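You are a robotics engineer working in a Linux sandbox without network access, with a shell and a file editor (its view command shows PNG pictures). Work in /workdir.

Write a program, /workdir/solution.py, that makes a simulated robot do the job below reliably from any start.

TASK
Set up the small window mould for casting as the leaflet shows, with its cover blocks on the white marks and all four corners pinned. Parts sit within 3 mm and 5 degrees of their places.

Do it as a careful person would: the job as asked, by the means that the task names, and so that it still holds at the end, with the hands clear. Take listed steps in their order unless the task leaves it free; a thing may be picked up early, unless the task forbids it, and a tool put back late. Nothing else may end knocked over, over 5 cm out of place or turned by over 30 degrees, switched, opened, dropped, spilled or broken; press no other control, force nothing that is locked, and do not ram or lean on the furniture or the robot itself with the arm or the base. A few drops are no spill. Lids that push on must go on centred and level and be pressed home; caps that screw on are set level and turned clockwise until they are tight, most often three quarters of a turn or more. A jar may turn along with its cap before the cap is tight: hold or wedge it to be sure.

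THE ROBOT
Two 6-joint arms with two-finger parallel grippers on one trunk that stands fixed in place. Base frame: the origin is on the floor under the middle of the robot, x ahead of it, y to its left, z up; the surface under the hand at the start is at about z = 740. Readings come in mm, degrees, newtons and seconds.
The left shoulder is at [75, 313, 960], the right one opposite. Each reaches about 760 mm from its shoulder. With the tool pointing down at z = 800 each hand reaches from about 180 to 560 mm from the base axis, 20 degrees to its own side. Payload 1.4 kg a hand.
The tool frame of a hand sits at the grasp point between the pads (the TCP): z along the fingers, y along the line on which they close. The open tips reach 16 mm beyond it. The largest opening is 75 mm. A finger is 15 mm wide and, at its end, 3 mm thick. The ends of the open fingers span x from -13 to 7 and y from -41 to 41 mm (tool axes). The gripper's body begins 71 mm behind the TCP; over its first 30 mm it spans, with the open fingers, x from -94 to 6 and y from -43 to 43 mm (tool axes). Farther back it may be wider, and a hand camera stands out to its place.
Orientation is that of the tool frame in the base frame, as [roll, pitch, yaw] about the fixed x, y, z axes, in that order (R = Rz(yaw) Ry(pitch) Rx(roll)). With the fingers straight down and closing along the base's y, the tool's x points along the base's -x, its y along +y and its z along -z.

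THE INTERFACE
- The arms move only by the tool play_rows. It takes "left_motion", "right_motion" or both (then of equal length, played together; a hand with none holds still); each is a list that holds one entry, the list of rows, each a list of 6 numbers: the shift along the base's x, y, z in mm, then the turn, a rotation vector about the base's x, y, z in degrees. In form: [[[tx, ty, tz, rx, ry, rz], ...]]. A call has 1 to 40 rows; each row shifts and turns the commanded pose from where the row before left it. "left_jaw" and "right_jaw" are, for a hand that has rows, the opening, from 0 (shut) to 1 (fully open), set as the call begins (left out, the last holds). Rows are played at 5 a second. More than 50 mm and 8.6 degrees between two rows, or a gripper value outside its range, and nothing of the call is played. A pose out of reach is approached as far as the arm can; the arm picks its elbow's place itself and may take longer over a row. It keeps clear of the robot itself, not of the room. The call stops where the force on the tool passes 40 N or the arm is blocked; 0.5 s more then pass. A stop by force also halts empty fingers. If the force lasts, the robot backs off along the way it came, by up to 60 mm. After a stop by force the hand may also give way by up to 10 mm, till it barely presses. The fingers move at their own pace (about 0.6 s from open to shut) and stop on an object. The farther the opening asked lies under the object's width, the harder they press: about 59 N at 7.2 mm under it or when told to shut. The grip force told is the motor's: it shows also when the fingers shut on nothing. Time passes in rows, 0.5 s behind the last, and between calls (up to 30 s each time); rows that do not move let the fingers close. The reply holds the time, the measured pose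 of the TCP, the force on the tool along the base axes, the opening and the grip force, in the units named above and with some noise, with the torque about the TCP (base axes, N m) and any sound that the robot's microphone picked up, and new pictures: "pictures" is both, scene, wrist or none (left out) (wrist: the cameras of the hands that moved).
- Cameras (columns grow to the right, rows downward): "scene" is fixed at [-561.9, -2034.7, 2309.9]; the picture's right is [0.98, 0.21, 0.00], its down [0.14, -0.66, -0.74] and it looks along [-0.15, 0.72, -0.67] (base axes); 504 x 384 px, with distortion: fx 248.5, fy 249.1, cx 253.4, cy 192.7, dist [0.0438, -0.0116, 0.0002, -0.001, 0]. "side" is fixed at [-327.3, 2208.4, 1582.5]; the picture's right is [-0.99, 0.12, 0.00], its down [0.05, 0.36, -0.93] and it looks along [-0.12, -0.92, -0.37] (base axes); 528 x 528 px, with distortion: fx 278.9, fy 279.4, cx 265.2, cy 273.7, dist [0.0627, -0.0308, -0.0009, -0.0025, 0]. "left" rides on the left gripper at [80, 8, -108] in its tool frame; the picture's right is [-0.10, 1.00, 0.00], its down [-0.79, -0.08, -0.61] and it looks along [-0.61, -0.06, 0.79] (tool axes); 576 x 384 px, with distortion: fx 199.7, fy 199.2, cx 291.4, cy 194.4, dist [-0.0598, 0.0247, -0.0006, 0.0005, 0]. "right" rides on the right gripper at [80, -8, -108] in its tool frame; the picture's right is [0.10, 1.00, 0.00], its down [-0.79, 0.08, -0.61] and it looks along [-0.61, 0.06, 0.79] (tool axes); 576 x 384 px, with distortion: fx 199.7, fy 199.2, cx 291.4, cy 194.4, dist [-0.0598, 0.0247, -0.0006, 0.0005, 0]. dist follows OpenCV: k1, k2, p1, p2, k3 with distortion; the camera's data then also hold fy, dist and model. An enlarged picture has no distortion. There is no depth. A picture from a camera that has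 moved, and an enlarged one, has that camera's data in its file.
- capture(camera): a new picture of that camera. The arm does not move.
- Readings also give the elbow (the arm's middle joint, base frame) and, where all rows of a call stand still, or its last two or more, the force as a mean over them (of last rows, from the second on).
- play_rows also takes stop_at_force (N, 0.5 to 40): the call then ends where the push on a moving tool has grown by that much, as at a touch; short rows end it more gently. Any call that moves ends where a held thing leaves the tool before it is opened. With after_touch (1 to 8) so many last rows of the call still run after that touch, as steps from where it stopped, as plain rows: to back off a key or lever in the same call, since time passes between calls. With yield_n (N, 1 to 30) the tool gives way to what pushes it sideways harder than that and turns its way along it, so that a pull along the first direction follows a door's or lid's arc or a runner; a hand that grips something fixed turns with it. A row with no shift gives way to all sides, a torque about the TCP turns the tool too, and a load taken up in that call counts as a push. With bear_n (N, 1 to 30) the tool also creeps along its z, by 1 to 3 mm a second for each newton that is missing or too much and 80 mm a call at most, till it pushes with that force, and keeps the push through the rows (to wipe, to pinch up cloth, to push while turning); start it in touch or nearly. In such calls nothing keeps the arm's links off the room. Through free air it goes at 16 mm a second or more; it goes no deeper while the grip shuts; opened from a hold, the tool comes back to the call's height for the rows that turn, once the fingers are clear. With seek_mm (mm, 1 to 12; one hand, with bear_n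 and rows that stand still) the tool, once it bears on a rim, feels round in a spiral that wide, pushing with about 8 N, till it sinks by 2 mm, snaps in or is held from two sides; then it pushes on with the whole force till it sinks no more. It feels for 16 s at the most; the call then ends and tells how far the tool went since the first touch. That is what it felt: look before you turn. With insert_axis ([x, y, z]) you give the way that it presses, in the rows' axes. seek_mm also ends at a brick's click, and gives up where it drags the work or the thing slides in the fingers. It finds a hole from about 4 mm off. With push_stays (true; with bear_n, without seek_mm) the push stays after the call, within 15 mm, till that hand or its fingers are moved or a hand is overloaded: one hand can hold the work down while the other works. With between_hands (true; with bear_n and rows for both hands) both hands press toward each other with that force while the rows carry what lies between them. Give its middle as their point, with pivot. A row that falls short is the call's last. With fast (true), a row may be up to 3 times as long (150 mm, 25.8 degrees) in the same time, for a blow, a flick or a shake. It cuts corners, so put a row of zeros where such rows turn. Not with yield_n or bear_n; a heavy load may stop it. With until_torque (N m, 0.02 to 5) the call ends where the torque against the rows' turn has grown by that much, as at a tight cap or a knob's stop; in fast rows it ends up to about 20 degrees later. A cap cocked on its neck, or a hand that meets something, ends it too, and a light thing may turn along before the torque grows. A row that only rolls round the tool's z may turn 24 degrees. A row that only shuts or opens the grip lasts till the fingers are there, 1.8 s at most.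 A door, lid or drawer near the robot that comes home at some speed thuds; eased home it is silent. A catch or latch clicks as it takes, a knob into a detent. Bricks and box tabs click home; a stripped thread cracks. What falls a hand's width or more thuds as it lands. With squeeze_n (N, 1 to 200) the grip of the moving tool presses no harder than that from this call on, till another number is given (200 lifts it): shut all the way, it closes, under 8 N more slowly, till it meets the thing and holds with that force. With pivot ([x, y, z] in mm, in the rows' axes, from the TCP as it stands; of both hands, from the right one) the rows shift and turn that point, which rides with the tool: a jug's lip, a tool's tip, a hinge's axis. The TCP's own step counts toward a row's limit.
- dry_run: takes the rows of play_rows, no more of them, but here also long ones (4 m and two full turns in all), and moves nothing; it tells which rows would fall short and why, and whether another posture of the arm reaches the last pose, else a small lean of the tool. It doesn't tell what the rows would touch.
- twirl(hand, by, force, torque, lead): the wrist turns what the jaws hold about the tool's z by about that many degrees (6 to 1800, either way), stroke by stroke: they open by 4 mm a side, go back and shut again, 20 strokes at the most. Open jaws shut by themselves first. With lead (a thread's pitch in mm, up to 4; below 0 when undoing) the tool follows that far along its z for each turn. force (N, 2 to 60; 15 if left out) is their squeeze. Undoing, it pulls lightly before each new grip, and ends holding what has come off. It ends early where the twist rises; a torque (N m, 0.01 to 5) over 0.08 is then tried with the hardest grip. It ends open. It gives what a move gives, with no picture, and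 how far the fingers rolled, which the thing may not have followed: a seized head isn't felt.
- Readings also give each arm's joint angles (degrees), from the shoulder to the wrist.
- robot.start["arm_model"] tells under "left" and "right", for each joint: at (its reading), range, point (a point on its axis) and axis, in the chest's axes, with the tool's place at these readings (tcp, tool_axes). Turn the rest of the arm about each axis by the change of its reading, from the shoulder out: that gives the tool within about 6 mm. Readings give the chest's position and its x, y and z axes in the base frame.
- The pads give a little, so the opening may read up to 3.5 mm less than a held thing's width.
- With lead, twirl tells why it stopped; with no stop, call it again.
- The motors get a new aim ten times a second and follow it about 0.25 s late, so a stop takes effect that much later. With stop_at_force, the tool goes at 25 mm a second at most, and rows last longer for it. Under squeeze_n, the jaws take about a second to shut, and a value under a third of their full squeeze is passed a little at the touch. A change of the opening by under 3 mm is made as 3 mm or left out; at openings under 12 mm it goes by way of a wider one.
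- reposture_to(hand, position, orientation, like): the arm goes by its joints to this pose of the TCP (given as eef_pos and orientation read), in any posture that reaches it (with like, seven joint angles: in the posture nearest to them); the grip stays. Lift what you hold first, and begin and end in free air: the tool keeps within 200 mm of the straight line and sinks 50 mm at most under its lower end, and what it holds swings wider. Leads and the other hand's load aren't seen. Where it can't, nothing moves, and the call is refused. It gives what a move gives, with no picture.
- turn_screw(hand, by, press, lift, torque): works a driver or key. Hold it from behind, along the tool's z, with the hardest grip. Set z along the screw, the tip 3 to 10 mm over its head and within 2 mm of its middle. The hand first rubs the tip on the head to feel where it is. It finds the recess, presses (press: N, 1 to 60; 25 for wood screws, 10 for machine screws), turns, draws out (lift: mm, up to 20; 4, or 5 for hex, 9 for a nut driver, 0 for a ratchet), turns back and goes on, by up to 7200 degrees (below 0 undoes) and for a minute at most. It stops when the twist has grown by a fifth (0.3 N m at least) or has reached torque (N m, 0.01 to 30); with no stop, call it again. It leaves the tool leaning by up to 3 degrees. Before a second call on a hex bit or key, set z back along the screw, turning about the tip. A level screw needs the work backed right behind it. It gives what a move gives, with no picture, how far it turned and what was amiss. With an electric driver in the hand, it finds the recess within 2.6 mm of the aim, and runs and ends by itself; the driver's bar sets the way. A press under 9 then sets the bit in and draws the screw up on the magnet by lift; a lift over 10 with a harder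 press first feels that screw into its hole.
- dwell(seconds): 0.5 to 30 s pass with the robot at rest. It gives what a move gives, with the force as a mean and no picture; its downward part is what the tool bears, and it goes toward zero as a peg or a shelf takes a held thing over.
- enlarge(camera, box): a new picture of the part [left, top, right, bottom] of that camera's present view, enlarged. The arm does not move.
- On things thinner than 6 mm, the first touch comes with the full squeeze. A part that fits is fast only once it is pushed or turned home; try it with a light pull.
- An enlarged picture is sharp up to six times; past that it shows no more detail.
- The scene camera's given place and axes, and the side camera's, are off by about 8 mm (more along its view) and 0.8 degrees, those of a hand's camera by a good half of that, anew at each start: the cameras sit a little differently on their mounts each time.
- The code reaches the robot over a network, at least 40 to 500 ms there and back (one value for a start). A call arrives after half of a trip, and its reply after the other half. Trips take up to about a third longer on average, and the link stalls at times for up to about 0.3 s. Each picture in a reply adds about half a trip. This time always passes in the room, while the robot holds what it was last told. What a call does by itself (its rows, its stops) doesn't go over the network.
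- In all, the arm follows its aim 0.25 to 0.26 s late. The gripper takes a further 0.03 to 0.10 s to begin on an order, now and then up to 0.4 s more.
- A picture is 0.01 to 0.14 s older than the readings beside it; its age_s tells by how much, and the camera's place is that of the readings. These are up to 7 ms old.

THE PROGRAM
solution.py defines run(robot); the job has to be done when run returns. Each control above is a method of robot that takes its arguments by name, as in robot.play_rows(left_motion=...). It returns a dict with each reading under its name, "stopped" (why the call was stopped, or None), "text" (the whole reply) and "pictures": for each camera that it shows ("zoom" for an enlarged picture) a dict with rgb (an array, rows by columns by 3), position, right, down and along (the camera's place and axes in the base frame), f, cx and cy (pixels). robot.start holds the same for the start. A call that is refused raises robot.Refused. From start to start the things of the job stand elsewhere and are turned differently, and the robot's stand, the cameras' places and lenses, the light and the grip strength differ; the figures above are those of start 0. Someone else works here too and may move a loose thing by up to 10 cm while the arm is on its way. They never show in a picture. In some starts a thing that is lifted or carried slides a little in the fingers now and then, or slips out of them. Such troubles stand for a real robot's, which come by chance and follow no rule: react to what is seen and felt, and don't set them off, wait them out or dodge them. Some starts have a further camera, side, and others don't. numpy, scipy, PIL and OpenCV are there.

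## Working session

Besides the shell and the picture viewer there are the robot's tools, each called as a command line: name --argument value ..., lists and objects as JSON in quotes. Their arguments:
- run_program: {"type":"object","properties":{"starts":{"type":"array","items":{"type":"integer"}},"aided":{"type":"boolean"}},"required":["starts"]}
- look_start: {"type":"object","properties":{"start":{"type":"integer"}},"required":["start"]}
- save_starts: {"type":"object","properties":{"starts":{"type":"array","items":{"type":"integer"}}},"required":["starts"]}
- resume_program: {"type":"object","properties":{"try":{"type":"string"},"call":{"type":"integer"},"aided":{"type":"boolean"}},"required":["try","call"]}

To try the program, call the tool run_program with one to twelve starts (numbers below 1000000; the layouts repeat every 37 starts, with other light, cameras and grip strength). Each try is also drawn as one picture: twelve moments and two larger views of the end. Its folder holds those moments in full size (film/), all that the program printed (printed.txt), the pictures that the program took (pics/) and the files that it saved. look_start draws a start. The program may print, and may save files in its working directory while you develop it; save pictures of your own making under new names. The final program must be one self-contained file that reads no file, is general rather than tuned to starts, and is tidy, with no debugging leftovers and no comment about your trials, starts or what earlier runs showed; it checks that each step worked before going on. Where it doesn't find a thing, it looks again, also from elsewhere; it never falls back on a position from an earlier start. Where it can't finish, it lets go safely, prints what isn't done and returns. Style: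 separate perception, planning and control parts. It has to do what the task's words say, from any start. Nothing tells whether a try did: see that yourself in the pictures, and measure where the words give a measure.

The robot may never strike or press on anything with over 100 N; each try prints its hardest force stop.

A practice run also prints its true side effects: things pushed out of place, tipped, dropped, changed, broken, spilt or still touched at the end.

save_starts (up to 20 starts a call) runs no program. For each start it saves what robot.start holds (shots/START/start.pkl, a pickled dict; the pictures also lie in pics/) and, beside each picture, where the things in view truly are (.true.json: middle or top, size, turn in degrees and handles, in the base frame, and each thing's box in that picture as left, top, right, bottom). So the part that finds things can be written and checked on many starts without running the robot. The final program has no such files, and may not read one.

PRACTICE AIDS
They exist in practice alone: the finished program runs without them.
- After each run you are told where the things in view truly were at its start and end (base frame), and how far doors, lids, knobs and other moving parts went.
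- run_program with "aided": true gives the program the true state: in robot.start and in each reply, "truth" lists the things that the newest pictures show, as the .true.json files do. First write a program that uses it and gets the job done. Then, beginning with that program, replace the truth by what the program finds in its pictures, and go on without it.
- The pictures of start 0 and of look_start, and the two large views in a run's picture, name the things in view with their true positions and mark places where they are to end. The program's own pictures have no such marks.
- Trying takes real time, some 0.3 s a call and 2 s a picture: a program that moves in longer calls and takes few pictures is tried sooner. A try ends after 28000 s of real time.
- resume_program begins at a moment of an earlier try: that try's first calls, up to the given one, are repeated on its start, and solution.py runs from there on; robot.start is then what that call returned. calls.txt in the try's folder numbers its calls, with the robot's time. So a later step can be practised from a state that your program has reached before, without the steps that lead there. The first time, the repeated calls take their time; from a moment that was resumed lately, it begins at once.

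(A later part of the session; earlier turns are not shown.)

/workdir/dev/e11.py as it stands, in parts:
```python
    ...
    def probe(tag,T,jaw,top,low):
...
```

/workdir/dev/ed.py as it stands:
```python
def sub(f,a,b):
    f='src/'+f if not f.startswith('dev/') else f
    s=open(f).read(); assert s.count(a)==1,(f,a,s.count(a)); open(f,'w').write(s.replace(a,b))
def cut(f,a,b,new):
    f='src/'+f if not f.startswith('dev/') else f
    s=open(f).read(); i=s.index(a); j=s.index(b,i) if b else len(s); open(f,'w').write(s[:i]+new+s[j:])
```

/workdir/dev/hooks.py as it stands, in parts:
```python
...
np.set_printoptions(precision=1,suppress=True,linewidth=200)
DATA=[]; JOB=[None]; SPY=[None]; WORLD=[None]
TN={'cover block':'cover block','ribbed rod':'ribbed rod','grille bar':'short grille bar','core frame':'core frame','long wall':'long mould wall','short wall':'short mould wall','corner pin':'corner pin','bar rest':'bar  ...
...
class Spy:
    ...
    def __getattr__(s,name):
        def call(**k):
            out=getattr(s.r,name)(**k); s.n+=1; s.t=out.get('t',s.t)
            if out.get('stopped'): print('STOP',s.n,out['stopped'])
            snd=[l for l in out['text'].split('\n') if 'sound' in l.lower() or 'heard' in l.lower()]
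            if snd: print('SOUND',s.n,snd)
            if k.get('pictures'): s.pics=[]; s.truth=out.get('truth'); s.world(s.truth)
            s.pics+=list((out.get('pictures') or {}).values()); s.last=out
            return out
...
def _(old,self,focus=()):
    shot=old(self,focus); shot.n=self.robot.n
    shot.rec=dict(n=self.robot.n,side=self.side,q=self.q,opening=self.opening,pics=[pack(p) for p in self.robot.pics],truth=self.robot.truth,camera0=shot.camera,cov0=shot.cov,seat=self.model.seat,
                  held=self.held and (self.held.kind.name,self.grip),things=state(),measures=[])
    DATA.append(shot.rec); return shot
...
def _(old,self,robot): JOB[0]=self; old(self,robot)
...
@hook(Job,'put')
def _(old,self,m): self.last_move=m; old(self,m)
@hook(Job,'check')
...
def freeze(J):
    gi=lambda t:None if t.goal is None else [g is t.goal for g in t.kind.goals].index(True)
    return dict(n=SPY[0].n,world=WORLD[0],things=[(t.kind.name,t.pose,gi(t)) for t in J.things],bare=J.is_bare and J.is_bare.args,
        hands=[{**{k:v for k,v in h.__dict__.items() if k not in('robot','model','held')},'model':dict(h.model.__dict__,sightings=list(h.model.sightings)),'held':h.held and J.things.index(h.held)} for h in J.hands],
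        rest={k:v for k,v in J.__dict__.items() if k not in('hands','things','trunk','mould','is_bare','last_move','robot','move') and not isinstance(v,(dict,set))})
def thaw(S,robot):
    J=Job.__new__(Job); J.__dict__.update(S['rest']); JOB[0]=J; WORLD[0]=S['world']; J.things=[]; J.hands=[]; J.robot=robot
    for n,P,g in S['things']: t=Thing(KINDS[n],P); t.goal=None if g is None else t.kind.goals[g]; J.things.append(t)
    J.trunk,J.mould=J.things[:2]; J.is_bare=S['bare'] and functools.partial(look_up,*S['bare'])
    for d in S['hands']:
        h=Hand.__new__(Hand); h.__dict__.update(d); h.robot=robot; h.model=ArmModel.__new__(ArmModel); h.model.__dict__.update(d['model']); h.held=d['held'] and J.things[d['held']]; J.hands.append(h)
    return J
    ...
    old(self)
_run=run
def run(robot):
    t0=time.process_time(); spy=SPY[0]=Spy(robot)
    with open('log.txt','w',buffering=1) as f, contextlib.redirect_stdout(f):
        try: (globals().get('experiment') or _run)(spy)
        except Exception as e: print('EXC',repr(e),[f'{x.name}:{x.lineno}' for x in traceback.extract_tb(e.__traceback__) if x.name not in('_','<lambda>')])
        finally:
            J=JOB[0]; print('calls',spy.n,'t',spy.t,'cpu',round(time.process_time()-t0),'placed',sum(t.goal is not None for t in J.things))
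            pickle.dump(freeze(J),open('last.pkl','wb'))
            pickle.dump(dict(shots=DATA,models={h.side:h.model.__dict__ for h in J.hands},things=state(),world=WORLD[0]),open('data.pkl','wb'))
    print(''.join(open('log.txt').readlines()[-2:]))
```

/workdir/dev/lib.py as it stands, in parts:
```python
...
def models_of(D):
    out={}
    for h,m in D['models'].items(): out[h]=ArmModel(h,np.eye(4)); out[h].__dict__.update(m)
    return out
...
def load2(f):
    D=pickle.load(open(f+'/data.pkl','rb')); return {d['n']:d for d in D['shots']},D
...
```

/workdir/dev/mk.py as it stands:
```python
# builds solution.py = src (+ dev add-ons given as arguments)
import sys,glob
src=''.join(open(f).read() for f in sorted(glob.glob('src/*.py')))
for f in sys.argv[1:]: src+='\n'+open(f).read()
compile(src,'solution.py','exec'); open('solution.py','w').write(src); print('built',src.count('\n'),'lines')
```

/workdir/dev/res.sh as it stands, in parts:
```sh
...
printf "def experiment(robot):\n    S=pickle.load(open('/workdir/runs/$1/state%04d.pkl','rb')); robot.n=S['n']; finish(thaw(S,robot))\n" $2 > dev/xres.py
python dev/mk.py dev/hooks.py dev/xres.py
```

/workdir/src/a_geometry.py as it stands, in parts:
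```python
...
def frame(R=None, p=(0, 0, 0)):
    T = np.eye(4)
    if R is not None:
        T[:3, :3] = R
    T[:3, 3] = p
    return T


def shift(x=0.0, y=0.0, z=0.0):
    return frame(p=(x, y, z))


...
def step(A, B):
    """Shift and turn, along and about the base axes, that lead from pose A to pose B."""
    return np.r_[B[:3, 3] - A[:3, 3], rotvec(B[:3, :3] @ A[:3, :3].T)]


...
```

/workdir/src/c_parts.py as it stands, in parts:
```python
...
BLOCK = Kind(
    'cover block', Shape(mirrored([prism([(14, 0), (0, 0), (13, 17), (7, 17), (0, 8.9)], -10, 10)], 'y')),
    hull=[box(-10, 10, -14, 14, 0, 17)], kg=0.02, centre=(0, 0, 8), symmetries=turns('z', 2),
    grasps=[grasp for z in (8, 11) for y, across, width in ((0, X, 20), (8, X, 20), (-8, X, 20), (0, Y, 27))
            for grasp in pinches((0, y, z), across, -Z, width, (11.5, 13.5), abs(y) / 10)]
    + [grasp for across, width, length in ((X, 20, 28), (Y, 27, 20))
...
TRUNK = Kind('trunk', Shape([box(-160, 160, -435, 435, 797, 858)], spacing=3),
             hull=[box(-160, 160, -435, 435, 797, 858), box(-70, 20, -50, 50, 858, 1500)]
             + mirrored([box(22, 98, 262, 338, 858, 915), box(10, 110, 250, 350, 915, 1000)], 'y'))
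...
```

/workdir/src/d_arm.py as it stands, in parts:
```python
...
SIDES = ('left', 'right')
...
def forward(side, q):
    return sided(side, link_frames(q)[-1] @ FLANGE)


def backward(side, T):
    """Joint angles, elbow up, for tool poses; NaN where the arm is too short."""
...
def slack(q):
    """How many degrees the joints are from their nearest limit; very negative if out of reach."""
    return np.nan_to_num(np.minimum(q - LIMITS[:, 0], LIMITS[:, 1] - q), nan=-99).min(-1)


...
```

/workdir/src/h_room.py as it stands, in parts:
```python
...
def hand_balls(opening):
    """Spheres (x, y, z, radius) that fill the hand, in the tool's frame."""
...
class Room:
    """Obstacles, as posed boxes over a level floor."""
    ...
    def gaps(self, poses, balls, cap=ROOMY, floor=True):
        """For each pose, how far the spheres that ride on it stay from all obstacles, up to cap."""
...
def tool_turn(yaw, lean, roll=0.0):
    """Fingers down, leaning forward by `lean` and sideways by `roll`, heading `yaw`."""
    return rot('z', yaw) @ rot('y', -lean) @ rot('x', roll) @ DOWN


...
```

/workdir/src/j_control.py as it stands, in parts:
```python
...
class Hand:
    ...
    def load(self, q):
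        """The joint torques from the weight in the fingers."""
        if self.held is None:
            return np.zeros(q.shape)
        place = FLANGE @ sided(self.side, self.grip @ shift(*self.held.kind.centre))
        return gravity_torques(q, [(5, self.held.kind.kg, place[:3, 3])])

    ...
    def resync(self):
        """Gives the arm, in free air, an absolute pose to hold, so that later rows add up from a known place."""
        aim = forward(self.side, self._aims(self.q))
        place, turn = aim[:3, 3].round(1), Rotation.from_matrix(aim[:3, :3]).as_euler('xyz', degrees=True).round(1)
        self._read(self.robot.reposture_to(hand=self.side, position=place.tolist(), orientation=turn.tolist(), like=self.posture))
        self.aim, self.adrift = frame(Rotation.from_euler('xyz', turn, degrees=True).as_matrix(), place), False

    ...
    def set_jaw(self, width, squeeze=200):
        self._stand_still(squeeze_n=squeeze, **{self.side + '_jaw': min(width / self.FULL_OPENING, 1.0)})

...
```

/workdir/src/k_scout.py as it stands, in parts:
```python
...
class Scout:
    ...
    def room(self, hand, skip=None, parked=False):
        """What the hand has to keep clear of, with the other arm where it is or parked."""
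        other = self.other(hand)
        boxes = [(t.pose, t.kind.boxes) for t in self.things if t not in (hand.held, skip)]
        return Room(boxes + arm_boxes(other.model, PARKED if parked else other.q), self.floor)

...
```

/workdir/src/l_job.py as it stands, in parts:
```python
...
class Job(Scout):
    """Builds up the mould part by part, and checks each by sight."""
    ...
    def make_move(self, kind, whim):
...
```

```bash
cd /workdir; cat > dev/ee.py <<'EOF'
import sys; sys.path.insert(0,'dev')
from ed import *
H='dev/hooks.py'
sub(H,"def _(old,self,m): self.last_move=m; old(self,m)","def _(old,self,m,**k): self.last_move=m; old(self,m,**k)")
sub(H,"            out=getattr(s.r,name)(**k); s.n+=1;","            w=time.time(); out=getattr(s.r,name)(**k); key=name+'P'*bool(k.get('pictures')); WALL[key]+=time.time()-w; WALL['n'+key]+=1; s.n+=1;")
sub(H,"DATA=[];","WALL=collections.Counter(); DATA=[];")
sub(H,"            snd=[","            if 'short' in out['text'].split('truth')[0][:600]: print('SHORTROW',s.n,out['text'][:600].replace('\\n',' | '))\n            snd=[")
sub(H,"            pickle.dump(freeze(J),open('last.pkl','wb'))","            prof.disable(); prof.dump_stats('prof.out'); print('wall',{k:round(v) for k,v in WALL.items()})\n            pickle.dump(freeze(J),open('last.pkl','wb'))")
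sub(H,"    t0=time.process_time(); spy","    import cProfile; prof=cProfile.Profile(time.process_time) if PROFILE else cProfile.Profile(); PROFILE and prof.enable()\n    t0=time.process_time(); spy")
sub(H,"_run=run\n","_run=run; PROFILE=False\n")
sub(H,"readlines()[-2:]","readlines()[-3:]")
EOF
python dev/ee.py; cat > dev/xres.py <<'EOF'
def experiment(robot):
    import os; print(os.cpu_count(), cv2.getNumThreads(), {k:v for k,v in os.environ.items() if 'THREAD' in k})
    S=pickle.load(open('/workdir/runs/028_start18/state0197.pkl','rb')); robot.n=S['n']; J=thaw(S,robot); J.make_move(BLOCK,0)
EOF
python dev/mk.py dev/hooks.py dev/xres.py
```

```text
built 2010 lines
```

resume_program --try "028_start18" --call 197 --aided true

```text
start 18: the program ran to its end; ended at 694 s after 8 calls; force stops 0; side effects: none; picture: runs/029_start18/film.png
truly, at the start (base frame, mm): cover block middle [615.0, -131.0, 748.0], turned 108.0 degrees; cover block middle [302.0, -429.0, 748.0], turned 35.0 degrees; cover block middle [373.0, -415.0, 748.0], turned 8.0 degrees; cover block middle [509.0, -245.0, 748.0], turned 91.0 degrees; short grille bar middle [228.0, -173.0, 762.0], turned 5.0 degrees; short grille bar middle [231.0, -211.0, 762.0], turned 5.0 degrees; short grille bar middle [235.0, -249.0, 762.0], turned 5.0 degrees; short grille bar middle [239.0, -287.0, 762.0], turned 5.0 degrees; ribbed rod middle [242.0, -325.0, 759.0], turned 5.0 degrees; ribbed rod middle [246.0, -362.0, 759.0], turned 5.0 degrees; core frame middle [584.0, 22.0, 749.0], turned -86.0 degrees; long mould wall middle [332.0, 437.0, 765.0], turned 8.0 degrees; long mould wall middle [393.0, 577.0, 765.0], turned -11.0 degrees; short mould wall middle [321.0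, 286.0, 767.0], turned -174.0 degrees; short mould wall middle [325.0, 356.0, 767.0], turned 0.0 degrees; corner pin middle [665.0, 267.0, 749.0], turned -126.0 degrees
truly, at the end (base frame, mm): cover block middle [237.0, 142.0, 753.0], turned 105.0 degrees; short grille bar middle [239.0, -287.0, 762.0], turned 5.0 degrees; ribbed rod middle [246.0, -362.0, 759.0], turned 5.0 degrees; core frame middle [584.0, 22.0, 749.0], turned -86.0 degrees; long mould wall middle [332.0, 437.0, 765.0], turned 8.0 degrees; long mould wall middle [393.0, 577.0, 765.0], turned -11.0 degrees; short mould wall middle [321.0, 286.0, 767.0], turned -174.0 degrees; short mould wall middle [325.0, 356.0, 767.0], turned 0.0 degrees; mould pallet middle [330.0, 50.0, 764.0], turned -90.0 degrees; pin block middle [540.0, 315.0, 757.0], turned -90.0 degrees; bar rest middle [237.0, -268.0, 751.0], turned -85.0 degrees
EXC Refused('row 1 steps farther than a row can; nothing moved') ['run:1999', 'experiment:2010', 'make_move:1843', 'pick:1755', 'settle:1474', 'glide:1469', '_play:1426', 'call:1911', 'call:67', '_answer:53']
calls 204 t 691.9 cpu 2 placed 1
wall {'play_rows': 6, 'nplay_rows': 5, 'play_rowsP': 1, 'nplay_rowsP': 1, 'enlarge': 1, 'nenlarge': 1}
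```

```bash
cd /workdir; cat runs/029_start18/log.txt | cut -c1-700; export OMP_NUM_THREADS=1; python - <<'EOF'
import sys; sys.path.insert(0,'dev')
from lib import *
S,D=load2('runs/029_start18'); M=models_of(D)
for n,d in S.items(): print(n,d['side'],d['q'],forward(d['side'],d['q'])[:3,3])
L=pickle.load(open('runs/029_start18/last.pkl','rb'))
for h in L['hands']: print(h['side'],h['q'],h['bias'],backward(h['side'],h['aim']),h['aim'][:3,3])
EOF
```

```text
2 2 {'OPENBLAS_NUM_THREADS': '1', 'OMP_NUM_THREADS': '1'}
STATE 197 cpu 3
MOVE 198 cover block left risk6.7 [-93.  92.] lean6 -> [ -92. -100.] lean6 goal grip[-8.1  0.  17.3] askew0
SHORTROW 200 t: 685.6 | left_eef_pos: [279.9, 234.8, 912.7] | left_orientation: [174.3, 4.4, -159.0] | left_wrist_force: [-1.7, 4.6, 0.0] | left_moment: [-0.4, 0.05, 0.04] | left_opening: 37.1 | left_gripper_force: 0.0 | left_joint angles: [15.2, 0.3, 0.0, 119.4, 60.2, 97.2, 36.5] | left_elbow: [81.2, 293.9, 1224.1] | left hand out of reach, approached as far as the arm can: row 33 (row 33: the arm would meet the other arm; short by 3.0 mm and 1.0 degrees) | right_eef_pos: [210.8, 117.1, 779.6] | right_orientation: [179.7, 13.5, -178.2] | right_wrist_force: [-0.6, -4.1, -0.6] | right_moment: [-0.04, 0.09, -0.01] | right_opening: 29.2
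SHORTROW 201 t: 686.8 | left_eef_pos: [279.7, 234.8, 911.9] | left_orientation: [174.2, 4.3, -159.0] | left_wrist_force: [0.2, 6.5, 0.6] | left_moment: [-0.46, 0.07, 0.06] | left_opening: 37.1 | left_gripper_force: 0.0 | left_joint angles: [15.3, 0.5, 0.0, 119.3, 60.2, 97.2, 36.5] | left_elbow: [81.2, 293.9, 1224.1] | left hand out of reach, approached as far as the arm can: row 1 (row 1: the arm would meet the other arm; short by 8.0 mm and 2.0 degrees) | right_eef_pos: [210.7, 116.4, 779.2] | right_orientation: [179.8, 13.4, -178.2] | right_wrist_force: [0.1, -1.8, 1.5] | right_moment: [-0.13, 0.13, 0.04] | right_opening: 29.2 | righ
    settle 202 x1 [ -56.5  -91.5 -108.    -2.    -0.1   -8.9]
    look 204 l free
EXC Refused('row 1 steps farther than a row can; nothing moved') ['run:1999', 'experiment:2010', 'make_move:1843', 'pick:1755', 'settle:1474', 'glide:1469', '_play:1426', 'call:1911', 'call:67', '_answer:53']
calls 204 t 691.9 cpu 2 placed 1
wall {'play_rows': 6, 'nplay_rows': 5, 'play_rowsP': 1, 'nplay_rowsP': 1, 'enlarge': 1, 'nenlarge': 1}
204 left [ 14.83   0.48 119.43  59.94  96.42  36.09] [280.1 234.3 911.6]
left [ 14.83   0.48 119.43  59.94  96.42  36.09] [ 18.6    8.3   13.26 -21.48  -0.75  11.58] [ 56.5   21.26 150.11   8.91  94.69  61.95] [143.9 127.8 730. ]
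right [ 69.64  46.27  83.91  41.32 102.33  67.11] [-1.09  0.03  2.88 -6.45 -1.44 -0.54] [-56.11   5.01 107.89  63.53  88.53  -0.57] [ 209.9 -516.3  940.4]
```

```bash
cd /workdir; cat > dev/ee.py <<'EOF'
import sys; sys.path.insert(0,'dev')
from ed import *
H='dev/hooks.py'
cut(H,"            if 'short' in out['text']","            snd=[","""            for l in out['text'].split('\\n'):
                if 'out of reach' in l or 'short by' in l: print('SHORTROW',s.n,l[:400],[(h,out[h+'_eef_pos'],out[h+'_joint angles']) for h in SIDES if l.startswith(h)])
""")
EOF
python dev/ee.py; python dev/mk.py dev/hooks.py dev/xres.py
```

```text
built 2011 lines
```

resume_program --try "028_start18" --call 197

```text
start 18: the program ran to its end; ended at 691 s after 8 calls; force stops 0; side effects: none; picture: runs/030_start18/film.png
truly, at the start (base frame, mm): cover block middle [615.0, -131.0, 748.0], turned 108.0 degrees; cover block middle [302.0, -429.0, 748.0], turned 35.0 degrees; cover block middle [373.0, -415.0, 748.0], turned 8.0 degrees; cover block middle [509.0, -245.0, 748.0], turned 91.0 degrees; short grille bar middle [228.0, -173.0, 762.0], turned 5.0 degrees; short grille bar middle [231.0, -211.0, 762.0], turned 5.0 degrees; short grille bar middle [235.0, -249.0, 762.0], turned 5.0 degrees; short grille bar middle [239.0, -287.0, 762.0], turned 5.0 degrees; ribbed rod middle [242.0, -325.0, 759.0], turned 5.0 degrees; ribbed rod middle [246.0, -362.0, 759.0], turned 5.0 degrees; core frame middle [584.0, 22.0, 749.0], turned -86.0 degrees; long mould wall middle [332.0, 437.0, 765.0], turned 8.0 degrees; long mould wall middle [393.0, 577.0, 765.0], turned -11.0 degrees; short mould wall middle [321.0, 286.0, 767.0], turned -174.0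 degrees; short mould wall middle [325.0, 356.0, 767.0], turned 0.0 degrees; corner pin middle [665.0, 267.0, 749.0], turned -126.0 degrees
truly, at the end (base frame, mm): cover block middle [239.0, 143.0, 753.0], turned 100.0 degrees; short grille bar middle [239.0, -287.0, 762.0], turned 5.0 degrees; ribbed rod middle [246.0, -362.0, 759.0], turned 5.0 degrees; core frame middle [584.0, 22.0, 749.0], turned -86.0 degrees; long mould wall middle [332.0, 437.0, 765.0], turned 8.0 degrees; long mould wall middle [393.0, 577.0, 765.0], turned -11.0 degrees; short mould wall middle [321.0, 286.0, 767.0], turned -174.0 degrees; short mould wall middle [325.0, 356.0, 767.0], turned 0.0 degrees; mould pallet middle [330.0, 50.0, 764.0], turned -90.0 degrees; pin block middle [540.0, 315.0, 757.0], turned -90.0 degrees; bar rest middle [237.0, -268.0, 751.0], turned -85.0 degrees
EXC Refused('row 1 steps farther than a row can; nothing moved') ['run:2000', 'experiment:2011', 'make_move:1843', 'pick:1755', 'settle:1474', 'glide:1469', '_play:1426', 'call:1911', 'call:67', '_answer:53']
calls 204 t 689.1 cpu 2 placed 1
wall {'play_rows': 5, 'nplay_rows': 5, 'play_rowsP': 1, 'nplay_rowsP': 1, 'enlarge': 1, 'nenlarge': 1}
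```

```bash
cd /workdir; cat runs/030_start18/log.txt | cut -c1-600 | head -5
```

```text
2 2 {'OPENBLAS_NUM_THREADS': '1', 'OMP_NUM_THREADS': '1'}
STATE 197 cpu 3
SHORTROW 198 right hand out of reach, approached as far as the arm can: row 4 (row 4: the arm would meet the robot's body; short by 9.0 mm and 2.0 degrees) [('right', [215.7, 131.6, 785.6], [69.6, 46.4, 0.0, 83.6, 41.0, 102.2, 67.2])]
MOVE 198 cover block left risk6.7 [-93.  92.] lean6 -> [ -92. -100.] lean6 goal grip[-8.1  0.  17.3] askew0
SHORTROW 200 left hand out of reach, approached as far as the arm can: row 33 (row 33: the arm would meet the other arm; short by 6.0 mm and 2.0 degrees) [('left', [281.2, 234.1, 912.1], [15.0, 0.0, 0.0, 119.7, 59.5, 96.7, 36.3])]
```

```bash
cd /workdir; cat > dev/xres.py <<'EOF'
def experiment(robot):
    J=Job(robot); hand=J.hands[1]; hand.resync(); hand.set_jaw(30); rng=np.random.default_rng(1); room=Room([(np.eye(4),TRUNK.boxes)],0); out=[]
    balls=hand_balls(30); up=forward('right',np.array([20,10,100,60,90,20.]))
    while len(out)<900:
        p=rng.uniform((165,-450,745),(300,200,900)); head=np.degrees(np.arctan2(p[1]+300,p[0]-60))
        T=frame(tool_turn(head+rng.uniform(-110,110),rng.uniform(-35,50),rng.normal()*12),p); q=backward('right',T)
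        if slack(q)<3: continue
        g=room.gaps(T[None],balls,cap=60)[0]
        if not -8<g<40: continue
        via=shift(x=70,z=50)@T
        if slack(backward('right',via))<3: continue
        rows=[step(hand.aim,via).round(1).tolist(),step(via,T).round(1).tolist()]
        try: r=robot.r.dry_run(right_motion=[rows]); text=r['text']
        except robot.Refused as e: text='REFUSED '+str(e)
        out.append((T,q,g,text))
    pickle.dump(out,open('probe.pkl','wb'))
EOF
python dev/mk.py dev/hooks.py dev/xres.py
```

```text
built 2024 lines
```

run_program --starts '[18]' --aided true

```text
start 18: the program ran to its end; ended at 378 s after 902 calls; force stops 0; side effects: none; picture: runs/031_start18/film.png
truly, at the start (base frame, mm): cover block middle [615.0, -131.0, 748.0], turned 108.0 degrees; cover block middle [302.0, -429.0, 748.0], turned 35.0 degrees; cover block middle [373.0, -415.0, 748.0], turned 8.0 degrees; cover block middle [509.0, -245.0, 748.0], turned 91.0 degrees; short grille bar middle [228.0, -173.0, 762.0], turned 5.0 degrees; short grille bar middle [231.0, -211.0, 762.0], turned 5.0 degrees; short grille bar middle [235.0, -249.0, 762.0], turned 5.0 degrees; short grille bar middle [239.0, -287.0, 762.0], turned 5.0 degrees; ribbed rod middle [242.0, -325.0, 759.0], turned 5.0 degrees; ribbed rod middle [246.0, -362.0, 759.0], turned 5.0 degrees; core frame middle [584.0, 22.0, 749.0], turned -86.0 degrees; long mould wall middle [332.0, 437.0, 765.0], turned 8.0 degrees; long mould wall middle [393.0, 577.0, 765.0], turned -11.0 degrees; short mould wall middle [321.0, 286.0, 767.0], turned -174.0 degrees; short mould wall middle [325.0, 356.0, 767.0], turned 0.0 degrees; corner pin middle [665.0, 267.0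, 749.0], turned -126.0 degrees
truly, at the end (base frame, mm): cover block middle [615.0, -131.0, 748.0], turned 108.0 degrees; cover block middle [302.0, -429.0, 748.0], turned 35.0 degrees; cover block middle [373.0, -415.0, 748.0], turned 8.0 degrees; cover block middle [509.0, -245.0, 748.0], turned 91.0 degrees; short grille bar middle [228.0, -173.0, 762.0], turned 5.0 degrees; short grille bar middle [231.0, -211.0, 762.0], turned 5.0 degrees; short grille bar middle [235.0, -249.0, 762.0], turned 5.0 degrees; short grille bar middle [239.0, -287.0, 762.0], turned 5.0 degrees; ribbed rod middle [242.0, -325.0, 759.0], turned 5.0 degrees; ribbed rod middle [246.0, -362.0, 759.0], turned 5.0 degrees; core frame middle [584.0, 22.0, 749.0], turned -86.0 degrees; long mould wall middle [332.0, 437.0, 765.0], turned 8.0 degrees; long mould wall middle [393.0, 577.0, 765.0], turned -11.0 degrees; short mould wall middle [321.0, 286.0, 767.0], turned -174.0 degrees; short mould wall middle [325.0, 356.0, 767.0], turned 0.0 degrees; corner pin middle [665.0, 267.0, 749.0], turned -126.0 degrees
calls 2 t 2.5 cpu 4 placed 0
wall {'reposture_to': 0, 'nreposture_to': 1, 'play_rows': 0, 'nplay_rows': 1}
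```

```bash
cd /workdir; export OMP_NUM_THREADS=1; python - <<'EOF'
import sys; sys.path.insert(0,'dev')
from lib import *
import re
P=pickle.load(open('runs/031_start18/probe.pkl','rb'))
c=collections.Counter(re.sub(r'[-\d.]+','#',t)[:230] for *_,t in P)
for k,v in c.most_common(8): print(v,k)
g=np.array([p[2] for p in P]); bad=np.array(["robot's body" in p[3] for p in P])
for a in range(-8,40,4): m=(g>=a)&(g<a+4); print(a,m.sum(),bad[m].mean().round(2))
EOF
```

```text
700 every row is in reach
67 right hand would fall short: row # (row #: the arm would meet the robot's body; short by # mm and # degrees; no clear posture reaches the last pose from here; it does with the tool turned by [#, #, #] degrees about the base axes)
65 right hand would fall short: row #, # (row #: the arm would meet the other arm; short by # mm and # degrees; another posture of the arm reaches the last pose)
30 right hand would fall short: row # (row #: the arm would meet the robot's body; short by # mm and # degrees; no clear posture reaches the last pose from here)
23 right hand would fall short: row #, # (row #: the arm would meet the other arm; short by # mm and # degrees; no clear posture reaches the last pose from here; it does with the tool turned by [#, #, #] degrees about the base axes)
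10 right hand would fall short: row # (row #: the arm would meet the other arm; short by # mm and # degrees; another posture of the arm reaches the last pose)
4 right hand would fall short: row #, # (row #: the arm would meet the other arm; short by # mm and # degrees; no clear posture reaches the last pose from here)
1 right hand would fall short: row # (row #: the arm would meet the other arm; short by # mm and # degrees; no clear posture reaches the last pose from here; it does with the tool turned by [#, #, #] degrees about the base axes)
-8 67 0.6
-4 80 0.44
0 71 0.27
4 75 0.04
8 75 0.0
12 72 0.0
16 87 0.0
20 84 0.0
24 77 0.0
28 75 0.0
32 64 0.0
36 73 0.0
```

```bash
cd /workdir; sed -n '/^MOVE 297/,/^STATE/p' runs/028_start13/log.txt | cut -c1-200;  sed -n '/^MOVE 244/,/^STATE/p' runs/028_start17/log.txt | cut -c1-200; export OMP_NUM_THREADS=1; python - <<'EOF'
import sys; sys.path.insert(0,'dev')
from lib import *
S,D=load2('runs/028_start17')
for n,d in S.items():
    if 244<n<277: print(n,d['side'],d['q'],len(d['pics']))
EOF
```

```text
MOVE 297 cover block left risk4.5 [4. 4.] lean0 -> [ 92. 100.] lean0 goal grip[-0.5  0.  14.5] askew0
    settle 300 x1 [ 0.8 -1.5 -0.8 -0.2 -0.2 -0.2]
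    look 302 l fix[ 0.3 -0.  -0.3 -0.1 -0.1  0. ]
      measure n360 sup0.94 sc143 d[ 0.3 -0.1  0.5 -0.2  0.1 -0.1] sig[0.1 0.1 0.1] cam[-0.  0. -0.]
    settle 303 x1 [ 0.6 -0.1  2.1 -0.  -0.2 -0. ]
  picked 306 opening 19.7
    settle 308 x1 [ 1.   0.4 -0.6  0.1  0.1  0.2]
    look 310 l fix[ 0.3  0.2 -0.2  0.   0.  -0. ]
      measure n283 sup0.70 sc65 d[-9.   1.7 11.3 -0.4  8.5 -0.3] sig[0.2 0.1 0.3] cam[ 0.  0. -0.]
    settle 312 x2 [-0.6 -0.3 -0.   0.1  0.3  0.1]
    settle 317 x4 [-2.6  1.3 -7.5  0.   0.9  0.1]
  lower 317 False [ 2.6 -1.3  8.5 -0.  -0.9 -0.1]
    settle 319 x1 [-0.7 -0.1 -0.1 -0.1  0.1  0. ]
    look 321 l fix[-0.5 -0.2 -0.4  0.  -0.   0.1]
      measure n168 sup0.95 sc69 d[10.5 -1.3 -9.5  0.1  0.9  0.2] sig[0.2 0.1 0.2] cam[ 0. -0. -0.]
    settle 323 x2 [ 0.2 -0.8 -0.4  0.1  0.3 -0.1]
    settle 325 x1 [-0.3 -0.2  0.4 -0.   0.1 -0.1]
  lower 325 True [ 0.3  0.2  0.6  0.  -0.1  0.1]
    look 329 l fix[-0.5 -0.6  0.2 -0.  -0.1  0.1]
      measure n234 sup0.96 sc94 d[ 1.3  1.   0.3 -0.   0.1  0.2] sig[0.2 0.  0.2] cam[ 0. -0. -0.]
  CHECK 329 off [1.3 1.  0.3] [1.7 0.2]
STATE 329 cpu 259
MOVE 244 cover block left risk4.3 [17.  1.] lean0 -> [ 92. 100.] lean0 goal grip[-0.5  0.  14.5] askew0
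    settle 247 x1 [ 0.4 -0.   1.  -0.1  0.2  0. ]
    look 249 l fix[ 0.4 -0.1  0.1 -0.1 -0.  -0. ]
      measure n360 sup0.95 sc147 d[-0.1  0.6  0.5 -0.1 -0.1  0. ] sig[0.1 0.1 0.1] cam[-0. -0. -0.] err[0.3 0.4 1.5] yaw0 tilt0
    settle 250 x1 [ 1.3  0.1 -0.3  0.  -0.1 -0. ]
  picked 253 opening 19.5
    settle 256 x2 [ 0.3  0.4  1.6 -0.   0.   0. ]
    look 258 l fix[ 0.   0.4  1.3 -0.1 -0.2 -0.1]
      measure n324 sup0.64 sc50 d[-9.3  2.3 11.2  0.1  8.   0.1] sig[0.1 0.  0.2] cam[0. 0. 0.] err[-8.   2.5 12.2] yaw0 tilt0
    settle 259 x1 [-0.2  0.3 -0.1  0.  -0.   0.1]
    settle 264 x4 [-2.4  0.7 -7.4  0.1  0.5  0.2]
  lower 264 False [ 2.4 -0.7  8.4 -0.1 -0.5 -0.2]
    settle 266 x1 [ 0.7  0.5 -0.2  0.  -0.1 -0. ]
    look 268 l fix[ 0.3 -0.3 -0.7 -0.   0.   0. ]
      measure n164 sup0.95 sc65 d[ 9.8 -2.2 -9.8  0.1  0.7  0.1] sig[0.2 0.2 0.2] cam[-0.  0.  0.] err[ 0.  -0.3  0.2] yaw0 tilt1
    settle 270 x2 [-0.5  0.5 -0.6  0.   0.1  0.2]
    settle 272 x1 [-0.6 -0.6 -0.4  0.   0.2 -0.1]
  lower 272 True [ 0.6  0.6  1.4 -0.  -0.2  0.1]
    look 276 l fix[-0.3 -0.2 -0.2  0.1 -0.  -0. ]
      measure n232 sup0.85 sc79 d[ 0.5 -0.6  0.2 -0.  -0.1 -0. ] sig[0.2 0.  0.2] cam[ 0. -0. -0.] err[0.  0.4 0.7] yaw-0 tilt0
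  CHECK 276 off [ 0.5 -0.6  0.2] [0.8 0.1]
STATE 276 cpu 241
249 left [26.93 42.73 87.05 49.73 87.74 29.66] 2
258 left [11.51 53.3  73.68 52.75 87.7  14.22] 2
268 left [12.18 48.26 84.08 39.37 89.51 14.74] 2
276 left [12.25 41.58 88.01 41.85 89.69 14.79] 2
```

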